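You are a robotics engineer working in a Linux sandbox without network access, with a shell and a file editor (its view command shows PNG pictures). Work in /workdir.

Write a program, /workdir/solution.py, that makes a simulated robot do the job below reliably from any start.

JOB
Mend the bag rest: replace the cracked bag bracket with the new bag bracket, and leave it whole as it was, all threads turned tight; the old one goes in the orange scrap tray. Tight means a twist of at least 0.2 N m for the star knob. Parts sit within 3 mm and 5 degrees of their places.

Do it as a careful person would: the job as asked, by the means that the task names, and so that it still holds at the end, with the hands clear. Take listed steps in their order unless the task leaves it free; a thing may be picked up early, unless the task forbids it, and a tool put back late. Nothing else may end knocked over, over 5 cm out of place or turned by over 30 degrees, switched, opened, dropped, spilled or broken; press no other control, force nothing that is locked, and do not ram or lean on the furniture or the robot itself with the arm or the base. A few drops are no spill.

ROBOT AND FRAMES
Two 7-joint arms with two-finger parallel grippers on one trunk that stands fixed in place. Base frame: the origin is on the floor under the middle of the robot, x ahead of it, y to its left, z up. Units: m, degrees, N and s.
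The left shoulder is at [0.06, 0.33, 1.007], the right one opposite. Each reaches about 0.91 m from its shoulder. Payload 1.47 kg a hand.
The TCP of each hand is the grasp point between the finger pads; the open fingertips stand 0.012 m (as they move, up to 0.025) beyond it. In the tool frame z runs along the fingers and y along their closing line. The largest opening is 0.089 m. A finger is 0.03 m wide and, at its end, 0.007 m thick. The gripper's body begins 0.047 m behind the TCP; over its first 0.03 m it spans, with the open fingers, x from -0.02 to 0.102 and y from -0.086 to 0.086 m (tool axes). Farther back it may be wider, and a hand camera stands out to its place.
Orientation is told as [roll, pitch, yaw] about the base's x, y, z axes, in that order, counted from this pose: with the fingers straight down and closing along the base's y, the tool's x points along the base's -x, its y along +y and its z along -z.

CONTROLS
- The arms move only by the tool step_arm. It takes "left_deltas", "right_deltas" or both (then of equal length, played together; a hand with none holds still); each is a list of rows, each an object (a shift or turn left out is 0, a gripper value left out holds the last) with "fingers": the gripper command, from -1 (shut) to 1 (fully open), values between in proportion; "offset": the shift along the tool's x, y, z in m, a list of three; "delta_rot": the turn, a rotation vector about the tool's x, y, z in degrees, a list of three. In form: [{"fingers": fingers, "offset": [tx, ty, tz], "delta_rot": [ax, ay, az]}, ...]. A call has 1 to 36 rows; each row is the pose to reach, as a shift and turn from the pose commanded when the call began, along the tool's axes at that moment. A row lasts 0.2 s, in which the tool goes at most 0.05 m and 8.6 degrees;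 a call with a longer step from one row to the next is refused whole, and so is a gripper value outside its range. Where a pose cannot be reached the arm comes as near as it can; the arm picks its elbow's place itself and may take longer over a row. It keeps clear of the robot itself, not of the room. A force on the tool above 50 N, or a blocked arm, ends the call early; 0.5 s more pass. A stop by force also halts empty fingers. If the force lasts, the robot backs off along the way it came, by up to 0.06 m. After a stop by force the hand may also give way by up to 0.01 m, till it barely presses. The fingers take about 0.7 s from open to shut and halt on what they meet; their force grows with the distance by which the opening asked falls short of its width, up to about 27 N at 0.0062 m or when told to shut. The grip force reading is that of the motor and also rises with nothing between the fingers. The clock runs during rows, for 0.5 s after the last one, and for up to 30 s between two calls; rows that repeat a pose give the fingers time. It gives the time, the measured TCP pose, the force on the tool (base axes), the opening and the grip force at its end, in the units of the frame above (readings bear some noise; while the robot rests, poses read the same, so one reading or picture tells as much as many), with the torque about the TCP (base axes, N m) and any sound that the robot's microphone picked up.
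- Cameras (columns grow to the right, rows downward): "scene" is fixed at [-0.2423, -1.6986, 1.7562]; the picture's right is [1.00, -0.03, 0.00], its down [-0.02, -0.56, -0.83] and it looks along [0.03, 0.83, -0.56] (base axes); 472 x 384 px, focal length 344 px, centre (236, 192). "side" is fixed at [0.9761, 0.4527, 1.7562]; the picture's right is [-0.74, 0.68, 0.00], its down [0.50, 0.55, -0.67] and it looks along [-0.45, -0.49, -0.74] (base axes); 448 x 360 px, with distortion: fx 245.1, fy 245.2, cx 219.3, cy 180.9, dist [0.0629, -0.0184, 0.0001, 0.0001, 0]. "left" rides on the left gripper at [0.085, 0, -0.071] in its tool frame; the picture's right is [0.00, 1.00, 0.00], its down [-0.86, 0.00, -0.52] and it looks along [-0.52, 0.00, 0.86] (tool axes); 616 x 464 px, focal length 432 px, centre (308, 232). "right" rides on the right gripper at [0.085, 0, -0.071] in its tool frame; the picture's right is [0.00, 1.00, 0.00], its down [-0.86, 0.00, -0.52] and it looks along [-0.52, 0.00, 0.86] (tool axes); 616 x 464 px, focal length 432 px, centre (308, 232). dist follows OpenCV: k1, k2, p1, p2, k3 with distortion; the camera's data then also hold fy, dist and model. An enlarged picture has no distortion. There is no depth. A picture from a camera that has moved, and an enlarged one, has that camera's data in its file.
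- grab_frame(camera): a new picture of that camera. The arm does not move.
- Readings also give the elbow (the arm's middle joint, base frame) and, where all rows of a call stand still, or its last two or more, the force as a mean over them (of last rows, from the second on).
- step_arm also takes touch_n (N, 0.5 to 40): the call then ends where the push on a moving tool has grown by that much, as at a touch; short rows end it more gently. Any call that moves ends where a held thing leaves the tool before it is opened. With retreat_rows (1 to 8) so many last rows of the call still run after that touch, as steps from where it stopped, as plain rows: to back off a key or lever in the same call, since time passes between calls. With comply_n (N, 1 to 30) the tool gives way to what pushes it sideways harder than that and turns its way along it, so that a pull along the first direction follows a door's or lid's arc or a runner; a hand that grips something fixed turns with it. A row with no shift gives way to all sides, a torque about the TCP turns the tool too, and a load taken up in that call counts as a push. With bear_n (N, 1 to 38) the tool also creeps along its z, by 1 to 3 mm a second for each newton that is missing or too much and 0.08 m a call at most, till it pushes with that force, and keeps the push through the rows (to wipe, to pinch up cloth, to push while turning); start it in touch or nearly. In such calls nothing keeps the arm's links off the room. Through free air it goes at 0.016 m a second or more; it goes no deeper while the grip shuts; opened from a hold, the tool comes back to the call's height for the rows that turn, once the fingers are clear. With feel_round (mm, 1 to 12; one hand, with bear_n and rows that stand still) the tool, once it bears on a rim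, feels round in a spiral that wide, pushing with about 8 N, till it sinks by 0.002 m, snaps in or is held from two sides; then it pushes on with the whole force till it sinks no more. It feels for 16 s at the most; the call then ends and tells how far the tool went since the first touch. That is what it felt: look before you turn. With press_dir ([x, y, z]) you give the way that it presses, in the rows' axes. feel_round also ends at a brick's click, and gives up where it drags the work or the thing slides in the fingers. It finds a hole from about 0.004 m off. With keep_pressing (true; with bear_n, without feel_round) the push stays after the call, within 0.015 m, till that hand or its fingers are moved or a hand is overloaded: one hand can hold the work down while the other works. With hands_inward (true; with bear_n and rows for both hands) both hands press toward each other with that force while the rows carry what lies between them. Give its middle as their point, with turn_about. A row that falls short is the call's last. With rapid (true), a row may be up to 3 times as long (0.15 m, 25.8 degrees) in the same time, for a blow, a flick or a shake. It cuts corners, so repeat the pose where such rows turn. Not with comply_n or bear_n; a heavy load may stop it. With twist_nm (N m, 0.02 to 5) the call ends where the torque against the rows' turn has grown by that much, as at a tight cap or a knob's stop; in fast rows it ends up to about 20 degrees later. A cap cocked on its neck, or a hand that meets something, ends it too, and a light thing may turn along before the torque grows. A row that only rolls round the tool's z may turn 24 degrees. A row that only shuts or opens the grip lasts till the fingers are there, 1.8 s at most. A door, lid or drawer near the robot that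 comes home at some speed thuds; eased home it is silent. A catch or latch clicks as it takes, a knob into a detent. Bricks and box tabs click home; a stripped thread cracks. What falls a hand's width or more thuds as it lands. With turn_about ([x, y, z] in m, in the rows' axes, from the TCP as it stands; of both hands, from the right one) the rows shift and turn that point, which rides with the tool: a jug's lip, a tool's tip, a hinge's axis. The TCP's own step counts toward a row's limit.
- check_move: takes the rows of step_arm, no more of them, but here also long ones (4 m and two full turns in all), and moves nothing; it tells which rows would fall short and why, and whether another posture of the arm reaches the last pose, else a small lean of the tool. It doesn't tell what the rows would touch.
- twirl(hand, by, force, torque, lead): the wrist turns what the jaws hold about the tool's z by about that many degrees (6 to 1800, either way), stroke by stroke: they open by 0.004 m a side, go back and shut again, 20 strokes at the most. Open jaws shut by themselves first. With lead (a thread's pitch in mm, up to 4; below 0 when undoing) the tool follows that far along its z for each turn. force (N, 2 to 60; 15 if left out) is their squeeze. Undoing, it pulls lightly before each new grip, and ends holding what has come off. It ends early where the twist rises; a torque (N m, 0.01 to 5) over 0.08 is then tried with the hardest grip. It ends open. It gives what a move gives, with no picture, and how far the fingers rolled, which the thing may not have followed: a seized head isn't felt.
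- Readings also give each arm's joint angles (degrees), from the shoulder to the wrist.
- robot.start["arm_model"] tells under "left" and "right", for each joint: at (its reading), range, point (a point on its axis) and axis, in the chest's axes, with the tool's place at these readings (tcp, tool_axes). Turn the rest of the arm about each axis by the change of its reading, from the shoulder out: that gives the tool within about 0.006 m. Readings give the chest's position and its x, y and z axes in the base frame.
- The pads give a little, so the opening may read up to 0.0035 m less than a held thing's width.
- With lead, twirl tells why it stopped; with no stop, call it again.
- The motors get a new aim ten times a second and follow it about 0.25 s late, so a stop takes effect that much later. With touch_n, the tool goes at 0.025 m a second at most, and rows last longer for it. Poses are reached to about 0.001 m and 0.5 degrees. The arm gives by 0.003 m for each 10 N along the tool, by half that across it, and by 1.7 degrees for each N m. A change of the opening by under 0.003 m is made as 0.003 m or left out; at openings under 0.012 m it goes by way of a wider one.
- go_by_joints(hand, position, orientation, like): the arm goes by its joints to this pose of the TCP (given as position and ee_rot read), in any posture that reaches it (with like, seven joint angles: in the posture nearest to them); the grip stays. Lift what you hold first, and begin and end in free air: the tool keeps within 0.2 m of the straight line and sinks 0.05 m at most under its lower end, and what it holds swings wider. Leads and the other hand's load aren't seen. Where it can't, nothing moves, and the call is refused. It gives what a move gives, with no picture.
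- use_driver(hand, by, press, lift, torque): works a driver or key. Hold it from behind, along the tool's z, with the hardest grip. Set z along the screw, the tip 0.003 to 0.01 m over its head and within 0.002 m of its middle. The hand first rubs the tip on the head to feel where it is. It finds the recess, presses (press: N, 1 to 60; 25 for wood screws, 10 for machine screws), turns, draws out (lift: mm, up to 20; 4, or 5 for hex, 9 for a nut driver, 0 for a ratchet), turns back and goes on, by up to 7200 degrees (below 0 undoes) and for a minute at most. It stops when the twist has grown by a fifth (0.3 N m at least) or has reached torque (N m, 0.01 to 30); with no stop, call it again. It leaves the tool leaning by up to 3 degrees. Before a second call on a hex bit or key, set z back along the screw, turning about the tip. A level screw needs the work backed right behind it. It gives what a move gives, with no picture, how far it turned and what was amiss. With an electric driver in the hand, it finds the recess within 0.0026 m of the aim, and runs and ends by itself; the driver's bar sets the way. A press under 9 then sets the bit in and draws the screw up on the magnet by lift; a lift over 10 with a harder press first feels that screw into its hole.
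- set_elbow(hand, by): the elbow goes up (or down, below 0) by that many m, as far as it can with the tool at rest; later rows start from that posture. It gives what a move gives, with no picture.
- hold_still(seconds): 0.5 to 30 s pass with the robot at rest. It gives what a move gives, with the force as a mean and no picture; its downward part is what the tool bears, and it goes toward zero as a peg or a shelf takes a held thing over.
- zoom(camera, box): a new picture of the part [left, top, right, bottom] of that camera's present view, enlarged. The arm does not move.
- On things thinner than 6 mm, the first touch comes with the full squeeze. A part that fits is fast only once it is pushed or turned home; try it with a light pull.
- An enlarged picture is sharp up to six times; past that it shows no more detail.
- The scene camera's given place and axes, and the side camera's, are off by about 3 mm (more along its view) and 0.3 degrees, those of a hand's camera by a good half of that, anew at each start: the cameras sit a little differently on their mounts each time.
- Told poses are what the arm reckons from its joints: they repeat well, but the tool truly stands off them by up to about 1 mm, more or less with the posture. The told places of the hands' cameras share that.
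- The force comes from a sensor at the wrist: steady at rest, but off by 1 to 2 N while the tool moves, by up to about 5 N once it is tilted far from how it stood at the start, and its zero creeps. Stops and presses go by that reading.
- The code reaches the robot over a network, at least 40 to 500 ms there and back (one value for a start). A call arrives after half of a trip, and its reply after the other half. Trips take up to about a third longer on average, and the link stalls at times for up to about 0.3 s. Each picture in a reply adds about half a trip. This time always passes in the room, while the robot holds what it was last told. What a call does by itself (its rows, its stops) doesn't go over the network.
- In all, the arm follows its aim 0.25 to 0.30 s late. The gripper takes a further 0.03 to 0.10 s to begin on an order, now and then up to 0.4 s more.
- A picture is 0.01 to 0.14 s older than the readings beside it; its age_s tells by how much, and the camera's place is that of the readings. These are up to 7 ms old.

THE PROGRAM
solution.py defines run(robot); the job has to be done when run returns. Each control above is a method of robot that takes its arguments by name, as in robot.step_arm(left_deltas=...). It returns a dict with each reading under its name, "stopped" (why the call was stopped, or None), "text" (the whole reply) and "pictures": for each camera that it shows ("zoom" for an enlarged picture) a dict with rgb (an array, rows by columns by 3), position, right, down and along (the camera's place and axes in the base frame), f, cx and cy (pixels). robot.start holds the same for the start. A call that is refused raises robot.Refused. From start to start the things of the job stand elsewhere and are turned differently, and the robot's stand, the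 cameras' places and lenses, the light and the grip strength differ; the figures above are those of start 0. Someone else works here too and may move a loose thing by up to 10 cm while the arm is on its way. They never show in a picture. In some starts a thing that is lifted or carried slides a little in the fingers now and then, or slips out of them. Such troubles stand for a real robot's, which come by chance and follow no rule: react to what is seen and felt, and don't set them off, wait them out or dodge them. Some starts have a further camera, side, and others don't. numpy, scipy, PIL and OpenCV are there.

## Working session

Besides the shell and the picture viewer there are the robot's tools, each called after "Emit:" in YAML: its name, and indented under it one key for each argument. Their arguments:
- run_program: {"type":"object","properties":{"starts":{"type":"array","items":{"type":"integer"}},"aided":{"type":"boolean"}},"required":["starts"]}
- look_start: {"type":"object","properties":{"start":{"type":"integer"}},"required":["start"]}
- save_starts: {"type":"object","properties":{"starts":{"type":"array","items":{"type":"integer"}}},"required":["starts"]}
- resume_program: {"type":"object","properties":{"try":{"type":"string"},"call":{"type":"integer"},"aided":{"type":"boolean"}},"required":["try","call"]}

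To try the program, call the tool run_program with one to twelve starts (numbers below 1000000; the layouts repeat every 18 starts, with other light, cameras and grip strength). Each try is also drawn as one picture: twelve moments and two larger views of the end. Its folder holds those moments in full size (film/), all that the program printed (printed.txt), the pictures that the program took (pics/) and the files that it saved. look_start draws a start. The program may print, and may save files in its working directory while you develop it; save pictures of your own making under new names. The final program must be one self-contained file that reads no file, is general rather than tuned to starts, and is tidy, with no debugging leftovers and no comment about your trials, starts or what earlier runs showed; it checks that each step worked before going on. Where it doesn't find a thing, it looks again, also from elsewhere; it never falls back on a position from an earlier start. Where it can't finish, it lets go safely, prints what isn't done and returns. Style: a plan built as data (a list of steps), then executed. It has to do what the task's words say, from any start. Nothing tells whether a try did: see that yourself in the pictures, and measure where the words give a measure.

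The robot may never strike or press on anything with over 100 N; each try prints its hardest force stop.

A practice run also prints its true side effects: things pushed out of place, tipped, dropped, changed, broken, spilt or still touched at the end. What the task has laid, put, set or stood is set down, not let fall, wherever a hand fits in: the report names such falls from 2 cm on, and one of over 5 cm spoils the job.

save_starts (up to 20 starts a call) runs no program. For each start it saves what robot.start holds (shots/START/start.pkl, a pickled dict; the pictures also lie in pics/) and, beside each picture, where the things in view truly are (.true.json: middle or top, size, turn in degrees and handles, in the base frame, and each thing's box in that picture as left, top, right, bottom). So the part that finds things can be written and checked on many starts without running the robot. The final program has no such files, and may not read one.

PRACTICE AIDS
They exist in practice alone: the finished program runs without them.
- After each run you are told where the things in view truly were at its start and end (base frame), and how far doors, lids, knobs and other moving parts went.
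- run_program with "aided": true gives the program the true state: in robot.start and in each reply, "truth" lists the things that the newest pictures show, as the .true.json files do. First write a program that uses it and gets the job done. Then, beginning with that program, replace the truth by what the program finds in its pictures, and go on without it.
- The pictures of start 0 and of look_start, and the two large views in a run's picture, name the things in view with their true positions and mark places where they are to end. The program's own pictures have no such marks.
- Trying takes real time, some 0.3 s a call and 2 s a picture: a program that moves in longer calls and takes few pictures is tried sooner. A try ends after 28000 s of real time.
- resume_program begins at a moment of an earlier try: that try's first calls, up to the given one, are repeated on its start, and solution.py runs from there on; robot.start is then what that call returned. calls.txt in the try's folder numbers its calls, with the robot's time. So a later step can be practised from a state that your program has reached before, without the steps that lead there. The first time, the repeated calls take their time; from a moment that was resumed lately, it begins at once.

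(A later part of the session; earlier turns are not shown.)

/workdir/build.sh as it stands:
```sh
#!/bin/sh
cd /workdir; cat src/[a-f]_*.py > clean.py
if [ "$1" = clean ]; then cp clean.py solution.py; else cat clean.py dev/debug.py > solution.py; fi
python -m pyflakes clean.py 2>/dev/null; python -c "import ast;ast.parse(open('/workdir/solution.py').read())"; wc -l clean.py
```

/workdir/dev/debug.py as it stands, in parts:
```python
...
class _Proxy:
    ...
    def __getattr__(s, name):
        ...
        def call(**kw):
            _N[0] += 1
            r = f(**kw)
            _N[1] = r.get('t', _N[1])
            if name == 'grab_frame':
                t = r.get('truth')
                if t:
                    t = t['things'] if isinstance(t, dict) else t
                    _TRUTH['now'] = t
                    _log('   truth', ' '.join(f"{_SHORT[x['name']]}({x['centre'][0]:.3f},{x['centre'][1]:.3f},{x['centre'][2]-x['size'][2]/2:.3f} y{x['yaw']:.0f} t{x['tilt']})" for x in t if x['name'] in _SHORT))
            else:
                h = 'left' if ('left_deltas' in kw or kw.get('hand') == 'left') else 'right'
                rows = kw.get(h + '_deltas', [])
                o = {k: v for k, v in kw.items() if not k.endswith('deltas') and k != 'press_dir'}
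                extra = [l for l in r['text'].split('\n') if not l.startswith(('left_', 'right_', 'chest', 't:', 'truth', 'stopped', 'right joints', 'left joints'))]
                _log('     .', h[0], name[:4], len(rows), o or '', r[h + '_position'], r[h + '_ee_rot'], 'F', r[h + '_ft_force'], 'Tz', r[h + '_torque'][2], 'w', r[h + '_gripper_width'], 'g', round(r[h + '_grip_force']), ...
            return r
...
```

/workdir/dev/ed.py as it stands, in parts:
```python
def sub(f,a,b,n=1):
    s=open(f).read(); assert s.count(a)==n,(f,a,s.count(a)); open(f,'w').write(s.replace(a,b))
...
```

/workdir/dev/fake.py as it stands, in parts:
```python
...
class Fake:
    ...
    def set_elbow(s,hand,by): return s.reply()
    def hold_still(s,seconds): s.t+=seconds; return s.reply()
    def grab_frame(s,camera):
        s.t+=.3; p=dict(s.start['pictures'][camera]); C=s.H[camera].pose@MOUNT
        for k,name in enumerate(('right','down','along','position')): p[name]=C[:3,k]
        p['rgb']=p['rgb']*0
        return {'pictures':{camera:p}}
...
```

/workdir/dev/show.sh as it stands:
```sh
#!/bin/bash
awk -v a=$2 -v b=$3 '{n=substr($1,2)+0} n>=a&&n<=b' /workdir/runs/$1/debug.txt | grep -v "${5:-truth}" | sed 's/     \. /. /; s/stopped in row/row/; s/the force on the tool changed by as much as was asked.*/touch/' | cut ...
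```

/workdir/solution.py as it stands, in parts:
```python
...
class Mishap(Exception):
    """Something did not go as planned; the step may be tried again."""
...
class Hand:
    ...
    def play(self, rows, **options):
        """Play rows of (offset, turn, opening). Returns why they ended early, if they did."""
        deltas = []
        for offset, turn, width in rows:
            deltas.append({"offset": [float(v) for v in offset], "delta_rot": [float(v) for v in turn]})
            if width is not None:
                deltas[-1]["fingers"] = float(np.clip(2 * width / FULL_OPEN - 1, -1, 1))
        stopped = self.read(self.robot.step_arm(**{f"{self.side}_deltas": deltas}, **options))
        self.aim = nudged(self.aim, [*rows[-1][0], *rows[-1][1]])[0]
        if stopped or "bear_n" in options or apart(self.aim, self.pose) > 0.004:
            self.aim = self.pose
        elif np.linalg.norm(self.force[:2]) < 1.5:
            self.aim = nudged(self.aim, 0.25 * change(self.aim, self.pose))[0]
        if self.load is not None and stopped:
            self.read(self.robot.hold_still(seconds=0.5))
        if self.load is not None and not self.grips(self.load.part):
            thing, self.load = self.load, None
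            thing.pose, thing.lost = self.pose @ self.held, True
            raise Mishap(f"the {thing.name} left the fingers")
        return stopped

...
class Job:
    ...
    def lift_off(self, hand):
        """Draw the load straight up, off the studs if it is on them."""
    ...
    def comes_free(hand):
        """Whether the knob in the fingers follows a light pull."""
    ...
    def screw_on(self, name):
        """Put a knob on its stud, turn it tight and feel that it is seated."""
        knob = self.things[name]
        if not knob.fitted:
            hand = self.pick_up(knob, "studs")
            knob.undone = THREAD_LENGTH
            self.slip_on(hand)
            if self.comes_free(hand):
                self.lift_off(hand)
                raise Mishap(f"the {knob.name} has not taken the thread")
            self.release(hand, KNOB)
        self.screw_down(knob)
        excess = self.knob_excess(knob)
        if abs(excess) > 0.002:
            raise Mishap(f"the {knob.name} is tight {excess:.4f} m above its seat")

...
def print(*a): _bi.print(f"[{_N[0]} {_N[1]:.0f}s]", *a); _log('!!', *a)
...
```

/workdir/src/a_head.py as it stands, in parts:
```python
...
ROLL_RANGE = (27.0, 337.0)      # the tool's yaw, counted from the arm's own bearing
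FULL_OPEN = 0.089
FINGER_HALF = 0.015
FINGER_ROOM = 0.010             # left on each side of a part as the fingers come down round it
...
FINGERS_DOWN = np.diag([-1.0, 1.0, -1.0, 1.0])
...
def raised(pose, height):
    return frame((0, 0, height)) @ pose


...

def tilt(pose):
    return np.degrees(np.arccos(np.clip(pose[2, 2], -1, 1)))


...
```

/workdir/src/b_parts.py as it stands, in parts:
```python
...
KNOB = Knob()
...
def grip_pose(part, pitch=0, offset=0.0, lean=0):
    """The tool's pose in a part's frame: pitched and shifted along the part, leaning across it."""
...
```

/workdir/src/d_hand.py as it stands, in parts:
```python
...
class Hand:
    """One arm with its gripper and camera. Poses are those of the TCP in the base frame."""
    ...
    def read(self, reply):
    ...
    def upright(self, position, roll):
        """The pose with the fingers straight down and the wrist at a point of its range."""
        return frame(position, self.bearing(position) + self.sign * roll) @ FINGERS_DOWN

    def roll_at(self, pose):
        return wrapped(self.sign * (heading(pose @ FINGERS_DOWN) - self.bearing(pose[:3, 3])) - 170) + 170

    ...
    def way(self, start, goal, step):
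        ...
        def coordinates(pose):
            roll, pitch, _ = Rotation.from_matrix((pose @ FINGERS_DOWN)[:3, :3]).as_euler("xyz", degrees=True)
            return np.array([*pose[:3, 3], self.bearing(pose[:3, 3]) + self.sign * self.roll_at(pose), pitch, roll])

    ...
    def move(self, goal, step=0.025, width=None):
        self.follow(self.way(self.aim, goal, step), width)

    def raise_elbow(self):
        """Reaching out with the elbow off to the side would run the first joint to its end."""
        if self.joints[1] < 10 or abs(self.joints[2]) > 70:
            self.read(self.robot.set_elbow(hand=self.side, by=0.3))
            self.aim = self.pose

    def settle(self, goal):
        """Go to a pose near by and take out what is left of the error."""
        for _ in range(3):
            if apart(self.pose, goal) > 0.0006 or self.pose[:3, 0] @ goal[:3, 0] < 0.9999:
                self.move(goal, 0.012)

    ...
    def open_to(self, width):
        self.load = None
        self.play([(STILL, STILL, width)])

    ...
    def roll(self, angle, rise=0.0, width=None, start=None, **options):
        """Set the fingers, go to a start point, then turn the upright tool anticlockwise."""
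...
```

```bash
cd /workdir && cat dev/ed.py && python - <<'E'
exec(open('dev/ed.py').read())
sub(h,'''        """Reaching out with the elbow off to the side would run the first joint to its end."""
        if self.joints[1] < 10 or abs(self.joints[2]) > 70:
            self.read(self.robot.set_elbow(hand=self.side, by=0.3))
            self.aim = self.pose
''','''        """Keep the elbow on top and the shoulder facing forward, far from its joints' ends."""
        if self.joints[1] < 10 or abs(self.joints[2]) > 40:
            self.read(self.robot.set_elbow(hand=self.side, by=0.3))
            self.aim = self.pose
        if abs(self.joints[2]) > 90 and self.pose[2, 3] > self.shoulder[2]:
            self.read(self.robot.go_by_joints(
                hand=self.side, position=self.pose[:3, 3].tolist(), orientation=angles(self.pose).tolist(),
                like=[*ELBOW_UP, float(self.roll_at(self.pose) - 180)]))
            self.aim = self.pose
''')
sub(h,'''            roll, pitch, _ = Rotation.from_matrix((pose @ FINGERS_DOWN)[:3, :3]).as_euler("xyz", degrees=True)
''','''            roll, pitch, _ = angles(pose)
''')
sub(A,'''def tilt(pose):''','''def angles(tool):
    """A tool pose's roll, pitch and yaw, as the robot tells them."""
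    return Rotation.from_matrix((tool @ FINGERS_DOWN)[:3, :3]).as_euler("xyz", degrees=True)


def tilt(pose):''')
sub(A,'''FULL_OPEN = 0.089
''','''ELBOW_UP = (20, -10, -10, 115, 0, 78)   # the first six joints, with the hand drawn in
FULL_OPEN = 0.089
''')
E
cat > /tmp/exp.py <<'E'

def run(robot):
    hand = Hand(robot, "right")
    print(hand.joints, hand.pose[:3,3])
    hand.raise_elbow()
    print(hand.joints, hand.pose[:3,3], angles(hand.pose))
    hand.move(hand.upright((0.68,-0.06,0.88), 200))
    print(hand.joints, hand.pose[:3,3], angles(hand.pose))
E
cat src/a_head.py src/b_parts.py src/c_vision.py src/d_hand.py /tmp/exp.py > solution.py
```

```text
def sub(f,a,b,n=1):
    s=open(f).read(); assert s.count(a)==n,(f,a,s.count(a)); open(f,'w').write(s.replace(a,b))
def between(f,a,b,new):
    s=open(f).read(); assert s.count(a)==1,(f,a,s.count(a)); i=s.index(a); k=s.index(b,i+1); open(f,'w').write(s[:i]+new+s[k:])
A,B,v,h,e,j=('/workdir/src/'+n+'.py' for n in ('a_head','b_parts','c_vision','d_hand','e_bench','f_job'))
```

Emit:
resume_program:
  try: "017_start35"
  call: 33
  aided: true

```text
start 35: the program ran to its end; ended at 77 s after 3 calls; force stops 0; side effects: none; picture: runs/018_start35/film.png
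truly, at the start (base frame, m): new bag bracket middle [0.795, -0.087, 0.765], turned 92.0 degrees; clamp plate middle [0.68, -0.025, 0.802], turned -90.0 degrees; star knob middle [0.68, 0.009, 0.815], turned -90.0 degrees; star knob middle [0.68, -0.059, 0.815], turned -90.0 degrees; cracked bag bracket middle [0.68, -0.025, 0.807], turned -90.0 degrees; scrap top [0.684, 0.187, 0.744], turned 4.0 degrees; green plug middle [0.547, -0.404, 0.746], turned 0.0 degrees; yellow plug middle [0.597, -0.41, 0.746], turned 180.0 degrees; red plug middle [0.635, -0.389, 0.746], turned 0.0 degrees; blue plug middle [0.679, -0.384, 0.746], turned 0.0 degrees
truly, at the end (base frame, m): new bag bracket middle [0.795, -0.087, 0.765], turned 92.0 degrees; clamp plate middle [0.68, -0.025, 0.802], turned -90.0 degrees; star knob middle [0.68, 0.009, 0.815], turned -90.0 degrees; star knob middle [0.68, -0.059, 0.815], turned -90.0 degrees; cracked bag bracket middle [0.68, -0.025, 0.807], turned -90.0 degrees; scrap top [0.684, 0.187, 0.744], turned 4.0 degrees; orange scrap tray middle [0.684, 0.187, 0.755], turned 4.0 degrees; bag rest leaflet middle [0.975, -0.069, 0.873], turned -77.0 degrees; reducing bush middle [0.57, 0.425, 0.749], turned -90.0 degrees; green grinding wheel middle [0.65, 0.335, 0.78], turned -90.0 degrees; paper blotter middle [0.585, 0.51, 0.758], turned -90.0 degrees; round wooden prop middle [0.65, 0.335, 0.755], turned -90.0 degrees; brass hand nut middle [0.645, 0.438, 0.748], turned -90.0 degrees; blotter rest middle [0.585, 0.555, 0.751], turned -90.0 degrees; paper blotter middle [0.585, 0.6, 0.758], turned -90.0 degrees
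[148.7, 25.5, -157.2, 125.5, 9.8, 78.3, -159.1] [ 0.42   -0.3493  1.051 ]
[13.1, -23.8, -13.2, 125.6, -5.4, 77.7, -144.6] [ 0.4202 -0.3495  1.0513] [  0.    0.  -33.3]
[27.0, 47.9, -6.3, 61.3, 5.0, 71.2, 17.9] [ 0.6806 -0.0605  0.8792] [   0.    -0.2 -176.7]
```

```bash
cd /workdir && dev/show.sh 017_start32 138 152 230; echo; dev/show.sh 017_start33 164 178 230
```

```text
[138 311s] . r step 2  [0.5808, -0.1001, 0.7889] [0.2, -0.3, 179.9] F [0.4, -0.5, 0.0] Tz -0.01 w 0.046 g 0 j 51,37,-31,103,25,48,8  
[139 313s] . r step 6 {'touch_n': 4} [0.5809, -0.0995, 0.7685] [0.2, -0.3, 179.9] F [0.5, -0.4, 0.7] Tz -0.01 w 0.046 g 0 j 51,39,-31,103,27,46,6  
[140 314s] . r step 1  [0.5806, -0.0994, 0.7682] [0.2, -0.3, 179.9] F [0.2, -0.5, 0.5] Tz 0.0 w 0.0248 g 28 j 51,39,-31,103,27,46,6  
[141 315s] . r step 3 {'touch_n': 12} [0.5803, -0.0992, 0.7833] [0.2, -0.3, 179.9] F [0.4, -0.7, 0.1] Tz -0.01 w 0.0248 g 28 j 52,38,-32,103,26,48,7  
[141 315s]  < pick_up first knob studs -> right
[142 318s] . r step 10  [0.6799, -0.1584, 0.8566] [0.1, -0.2, 179.9] F [0.8, -0.7, 0.4] Tz 0.0 w 0.0248 g 28 j 37,45,-32,77,24,65,3  
[142 318s]  < carry right studs -> (0.6800,-0.1582,0.8042 y-179.9 t0.0)
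[143 318s]    fit KNOB (0.6804,-0.1575,0.8266 y180.0 t0.1) m0.75 s1.00 d [-0.2 -1.   0. ] [ 0.  0. -0.]
[143 318s]  < check_grip right -> True
[144 319s] . r step 1  [0.6798, -0.1592, 0.8518] [0.1, -0.2, 179.9] F [0.7, -0.6, 0.4] Tz 0.0 w 0.0248 g 28 j 37,45,-32,77,24,65,3  
[145 320s] . r step 1  [0.6794, -0.1592, 0.8515] [0.2, -0.3, 179.9] F [0.6, -0.7, 0.1] Tz -0.01 w 0.0248 g 28 j 37,45,-32,77,24,65,3  
[146 322s] . r step 10 {'touch_n': 3} [0.6795, -0.1598, 0.8469] [0.2, -0.3, 179.9] F [0.5, -0.7, -0.2] Tz -0.02 w 0.0248 g 28 j 38,46,-33,78,26,64,2 STOP row 5 (right hand): touch
[147 323s] . r hold 0 {'seconds': 0.5} [0.6795, -0.1598, 0.8469] [0.2, -0.3, 179.9] F [0.4, -0.6, -0.1] Tz -0.01 w 0.0248 g 28 j 38,46,-33,78,26,64,2  
[147 323s]  < lower right (0.6800,-0.1582,0.8102 y-179.9 t0.0) -> 0.0067
[148 340s] . r step 2 {'bear_n': 6, 'feel_round': 3} [0.6789, -0.1591, 0.8399] [0.1, -0.1, 179.2] F [5.4, 0.7, -1.3] Tz -0.02 w 0.0248 g 28 j 37,45,-32,79,25,63,3  the right tool went since the first touch: [0.0, 0.0, -0.0002]
[148 340s]  < slip_on right -> None
[149 342s] . r step 4 {'touch_n': 5} [0.6784, -0.1594, 0.8443] [-0.1, 0.2, 179.2] F [4.9, 0.4, -1.8] Tz 0.0 w 0.0248 g 28 j 37,45,-32,79,24,63,3  
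[149 342s]  < comes_free right -> True
[150 343s] . r step 2 {'touch_n': 12} [0.6764, -0.1602, 0.8548] [-0.1, 0.1, 179.2] F [0.6, -0.5, -0.2] Tz -0.01 w 0.0248 g 28 j 38,44,-32,79,24,64,3  
[150 343s] !! Trouble (screw the first knob tight): the first knob has not taken the thread
[150 343s] == let go safely
[151 344s] . r hold 0 {'seconds': 0.5} [0.6766, -0.1602, 0.855] [-0.1, 0.2, 179.2] F [0.6, -0.6, -0.2] Tz -0.02 w 0.0248 g 28 j 38,44,-32,79,24,64,3  
[152 345s] . r hold 0 {'seconds': 0.5} [0.6766, -0.1602, 0.855] [-0.1, 0.2, 179.2] F [0.6, -0.6, -0.1] Tz -0.01 w 0.0248 g 28 j 38,44,-32,79,24,64,3  

[164 414s] . l step 1  [0.5821, 0.0274, 0.7911] [-0.3, 10.1, 150.0] F [0.0, 0.4, 0.5] Tz 0.01 w 0.0461 g 0 j 24,32,7,106,-8,32,6  
[165 416s] . l step 5 {'touch_n': 4} [0.5819, 0.0273, 0.7707] [-0.3, 10.1, 150.0] F [-0.3, 0.2, 0.7] Tz 0.03 w 0.0461 g 0 j 24,35,7,106,-8,29,6  
[166 417s] . l step 1  [0.5817, 0.0272, 0.7708] [0.0, 10.0, 150.0] F [-0.3, 0.3, 0.8] Tz 0.01 w 0.0256 g 22 j 24,35,7,106,-8,29,6  
[167 418s] . l step 3 {'touch_n': 12} [0.5816, 0.0276, 0.7864] [0.0, 10.0, 150.0] F [0.3, 0.1, 0.0] Tz 0.01 w 0.0256 g 22 j 23,33,7,106,-8,31,5  
[167 418s]  < pick_up first knob studs -> left
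[168 422s] . l step 11  [0.6794, -0.0091, 0.8607] [-0.1, 10.2, 150.0] F [-0.3, 0.4, 0.7] Tz 0.01 w 0.0256 g 22 j 24,46,8,71,-7,54,2  
[168 422s]  < carry left studs -> (0.6795,-0.0087,0.8046 y149.9 t0.0)
[169 422s]    fit KNOB (0.6811,-0.0094,0.8285 y150.0 t0.2) m0.76 s1.00 d [-1.3 -0.5  0. ] [-0.  0. -0.]
[169 422s]  < check_grip left -> True
[170 424s] . l step 1  [0.6774, -0.0083, 0.8528] [0.0, 10.0, 150.0] F [0.1, 0.1, 0.4] Tz 0.01 w 0.0256 g 22 j 24,46,8,72,-7,53,2  
[171 425s] . l step 1  [0.6774, -0.0084, 0.853] [0.0, 10.0, 150.0] F [0.0, -0.1, 0.4] Tz 0.02 w 0.0256 g 21 j 24,46,8,72,-7,53,2  
[172 426s] . l step 1  [0.6778, -0.0085, 0.8542] [0.0, 10.0, 150.0] F [-0.2, -0.3, 0.4] Tz 0.02 w 0.0256 g 21 j 24,46,8,72,-7,53,2  
[173 428s] . l step 10 {'touch_n': 3} [0.6789, -0.0088, 0.8432] [0.0, 10.1, 150.0] F [2.9, -1.3, -1.4] Tz 0.01 w 0.0256 g 22 j 24,47,8,72,-7,52,2 STOP row 7 (left hand): touch
[174 430s] . r hold 0 {'seconds': 0.5} [0.419, -0.3493, 1.0506] [0.0, 0.4, -33.7] F [0.0, 0.5, 0.3] Tz -0.01 w 0.0457 g 0 j 24,-25,-22,126,-9,78,-140  
[174 430s]  < lower left (0.6795,-0.0087,0.8106 y149.9 t0.0) -> 0.0004
[174 430s]  < slip_on left -> None
[175 432s] . l step 4 {'touch_n': 5} [0.6784, -0.0083, 0.8489] [0.0, 10.0, 150.0] F [0.7, -0.5, -0.3] Tz 0.02 w 0.0256 g 22 j 24,47,8,72,-7,52,2  
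[175 432s]  < comes_free left -> True
[176 433s] . l step 2 {'touch_n': 12} [0.678, -0.0077, 0.8586] [0.0, 10.0, 150.0] F [0.1, -0.1, -0.1] Tz 0.01 w 0.0256 g 22 j 24,46,8,71,-6,53,2  
[176 433s] !! Trouble (screw the first knob tight): the first knob has not taken the thread
[176 433s] == let go safely
[177 434s] . r hold 0 {'seconds': 0.5} [0.4189, -0.3492, 1.0507] [0.0, 0.4, -33.7] F [0.0, 0.5, 0.3] Tz -0.01 w 0.0457 g 0 j 24,-25,-22,126,-9,78,-140  
[178 437s] . l step 10  [0.5798, 0.0284, 0.7923] [0.0, 10.0, 150.0] F [0.0, 0.4, 0.2] Tz 0.0 w 0.0256 g 22 j 23,32,8,107,-8,32,5  
[178 437s]  < carry left bench -> (0.5820,0.0278,0.7386 y150.0 t0.0)
```

```bash
cd /workdir && cat > /tmp/exp.py <<'E'

def run(robot):
    hands = [Hand(robot, s) for s in ("left", "right")]
    hand = min(hands, key=lambda h: h.pose[2,3])
    def truth(tag):
        t = robot.grab_frame(camera=hand.side)["truth"]
        t = t['things'] if isinstance(t, dict) else t
        print(tag, [(np.round(x['centre'],4).tolist(), x['yaw'], x['tilt']) for x in t if x['name']=='star knob'], np.round(hand.pose[:3,3],4), hand.force, hand.twist, hand.width)
    truth('start')
    p = hand.pose[:3,3].copy()
    hand.open_to(0.036)
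    truth('open')
    t = robot.grab_frame(camera=hand.side)["truth"]
    t = t['things'] if isinstance(t, dict) else t
    k = max([x for x in t if x['name']=='star knob'], key=lambda x:x['centre'][2])['centre']
    hand.move(raised(hand.pose,0.03))
    up = hand.upright((k[0],k[1],0.7385+0.072+grip_pose(KNOB)[2,3]), ROLL_RANGE[0 if -hand.sign>0 else 1])
    hand.move(raised(up,0.03), width=0.046); hand.move(up); hand.settle(up)
    truth('round')
    for n in range(2):
        s = hand.roll(-310, -0.00086, 0.0, twist_nm=0.12)
        truth(f'stroke {s}')
        hand.roll(310, 0, 0.036)
    truth('end')
E
cat src/a_head.py src/b_parts.py src/c_vision.py src/d_hand.py /tmp/exp.py > solution.py
```

```text
(no output)
```

Emit:
resume_program:
  try: "017_start32"
  call: 148
  aided: true

```text
start 32: the program ran to its end; ended at 369 s after 18 calls; force stops 0; side effects: none; picture: runs/019_start32/film.png
truly, at the start (base frame, m): new bag bracket middle [0.602, -0.263, 0.765], turned -82.0 degrees; clamp plate middle [0.68, -0.125, 0.802], turned -90.0 degrees; star knob middle [0.68, -0.091, 0.815], turned -90.0 degrees; star knob middle [0.68, -0.159, 0.815], turned -90.0 degrees; cracked bag bracket middle [0.68, -0.125, 0.807], turned -90.0 degrees; scrap top [0.742, 0.063, 0.744], turned -7.0 degrees; green plug middle [0.547, -0.504, 0.746], turned 0.0 degrees
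truly, at the end (base frame, m): new bag bracket middle [0.681, -0.126, 0.807], turned -90.0 degrees; clamp plate middle [0.681, -0.124, 0.802], turned -90.0 degrees; star knob middle [0.582, -0.032, 0.749], turned -74.0 degrees; star knob middle [0.68, -0.159, 0.819], turned -36.0 degrees; cracked bag bracket middle [0.743, 0.063, 0.769], turned 173.0 degrees; scrap top [0.742, 0.063, 0.744], turned -7.0 degrees; orange scrap tray middle [0.742, 0.063, 0.755], turned -7.0 degrees; bag rest leaflet middle [1.006, -0.093, 0.873], turned -96.0 degrees; reducing bush middle [0.57, 0.325, 0.749], turned -90.0 degrees; paper blotter middle [0.585, 0.41, 0.758], turned -90.0 degrees; blotter rest middle [0.585, 0.455, 0.751], turned -90.0 degrees; green grinding wheel middle [0.65, 0.235, 0.78], turned -90.0 degrees; brass hand nut middle [0.645, 0.338, 0.748], turned -90.0 degrees; round wooden prop middle [0.65, 0.235, 0.755], turned -90.0 degrees
start [([0.582, -0.032, 0.749], -74.0, 0), ([0.68, -0.159, 0.821], -136.0, 0)] [ 0.6791 -0.159   0.84  ] [ 5.4  0.7 -1.3] -0.02 0.0248
open [([0.582, -0.032, 0.749], -74.0, 0), ([0.68, -0.159, 0.821], -136.0, 0)] [ 0.679  -0.159   0.8398] [ 0.4 -0.7  0.2] 0.0 0.036
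round [([0.582, -0.032, 0.749], -74.0, 0), ([0.68, -0.159, 0.821], -136.0, 0)] [ 0.6796 -0.1594  0.841 ] [ 0.4 -0.7  0.5] 0.0 0.046
stroke None [([0.582, -0.032, 0.749], -74.0, 0), ([0.68, -0.159, 0.82], -86.0, 0)] [ 0.6797 -0.159   0.8403] [-0.3 -1.6  0.3] 0.0 0.0256
stroke None [([0.582, -0.032, 0.749], -74.0, 0), ([0.68, -0.159, 0.819], -36.0, 0)] [ 0.6797 -0.1593  0.8393] [-0.1 -1.1  0.4] 0.03 0.0248
end [([0.582, -0.032, 0.749], -74.0, 0), ([0.68, -0.159, 0.819], -36.0, 0)] [ 0.6792 -0.1585  0.8391] [ 0.4 -0.4  0.2] -0.01 0.036
```

Emit:
resume_program:
  try: "017_start33"
  call: 174
  aided: true

```text
start 33: the program ran to its end; ended at 464 s after 18 calls; force stops 0; side effects: none; picture: runs/020_start33/film.png
truly, at the start (base frame, m): new bag bracket middle [0.794, -0.039, 0.765], turned -101.0 degrees; clamp plate middle [0.68, 0.025, 0.802], turned -90.0 degrees; star knob middle [0.68, 0.059, 0.815], turned -90.0 degrees; star knob middle [0.68, -0.009, 0.815], turned -90.0 degrees; cracked bag bracket middle [0.68, 0.025, 0.807], turned -90.0 degrees; scrap top [0.68, 0.228, 0.744], turned -6.0 degrees; green plug middle [0.547, -0.354, 0.746], turned 0.0 degrees; yellow plug middle [0.597, -0.36, 0.746], turned 180.0 degrees; red plug middle [0.635, -0.339, 0.746], turned 0.0 degrees; blue plug middle [0.679, -0.334, 0.746], turned 0.0 degrees
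truly, at the end (base frame, m): new bag bracket middle [0.681, 0.024, 0.807], turned -90.0 degrees; clamp plate middle [0.68, 0.025, 0.802], turned -90.0 degrees; star knob middle [0.582, -0.043, 0.749], turned -149.0 degrees; star knob middle [0.68, -0.009, 0.819], turned 10.0 degrees; cracked bag bracket middle [0.681, 0.229, 0.769], turned -5.0 degrees; scrap top [0.68, 0.228, 0.744], turned -6.0 degrees; orange scrap tray middle [0.68, 0.228, 0.755], turned -6.0 degrees; bag rest leaflet middle [0.985, 0.079, 0.873], turned -79.0 degrees; green plug middle [0.547, -0.354, 0.746], turned 0.0 degrees; blue plug middle [0.679, -0.334, 0.746], turned 0.0 degrees; red plug middle [0.635, -0.339, 0.746], turned 0.0 degrees; yellow plug middle [0.597, -0.36, 0.746], turned 180.0 degrees; green grinding wheel middle [0.65, 0.385, 0.78], turned -90.0 degrees
start [([0.582, -0.043, 0.749], -149.0, 0), ([0.68, -0.009, 0.821], -90.0, 0)] [ 0.6788 -0.0088  0.8431] [ 4.3 -2.4 -1.8] 0.02 0.0256
open [([0.582, -0.043, 0.749], -149.0, 0), ([0.68, -0.009, 0.821], -90.0, 0)] [ 0.6788 -0.0088  0.843 ] [-0.2  0.1  0.9] 0.02 0.036
round [([0.582, -0.043, 0.749], -149.0, 0), ([0.68, -0.009, 0.821], -90.0, 0)] [ 0.6803 -0.0089  0.8404] [-0.3  0.   0.2] 0.02 0.0461
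stroke None [([0.582, -0.043, 0.749], -149.0, 0), ([0.68, -0.009, 0.82], -41.0, 0)] [ 0.68   -0.0093  0.8403] [ 3.2 -1.9  0.5] 0.04 0.0256
stroke None [([0.582, -0.043, 0.749], -149.0, 0), ([0.68, -0.009, 0.819], 10.0, 0)] [ 0.6797 -0.0093  0.8394] [-1.6 -1.7  0.6] 0.04 0.0252
end [([0.582, -0.043, 0.749], -149.0, 0), ([0.68, -0.009, 0.819], 10.0, 0)] [ 0.6799 -0.0093  0.8395] [0.4 0.  0.1] 0.0 0.0364
```

```bash
cd /workdir && python - <<'E'
exec(open('dev/ed.py').read())
sub(j,'''            if self.comes_free(hand):
                self.lift_off(hand)
                raise Mishap(f"the {knob.name} has not taken the thread")
''','')
sub(h,'''        if self.load is not None and stopped:
            self.read(self.robot.hold_still(seconds=0.5))
''','''        if self.load is not None and stopped:
            self.read(self.robot.hold_still(seconds=0.5))
''')
E
python - <<'E'
import re
s=open('/workdir/dev/debug.py').read()
s=s.replace("h = 'left' if ('left_deltas' in kw or kw.get('hand') == 'left') else 'right'","h = 'left' if ('left_deltas' in kw or kw.get('hand') == 'left') else 'right'\n                if name == 'hold_still': h = _TRUTH.get('hand', h)\n                _TRUTH['hand'] = h")
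open('/workdir/dev/debug.py','w').write(s)
E
./build.sh && python -c "import ast;ast.parse(open('solution.py').read())"
```

```text
1301 clean.py
```

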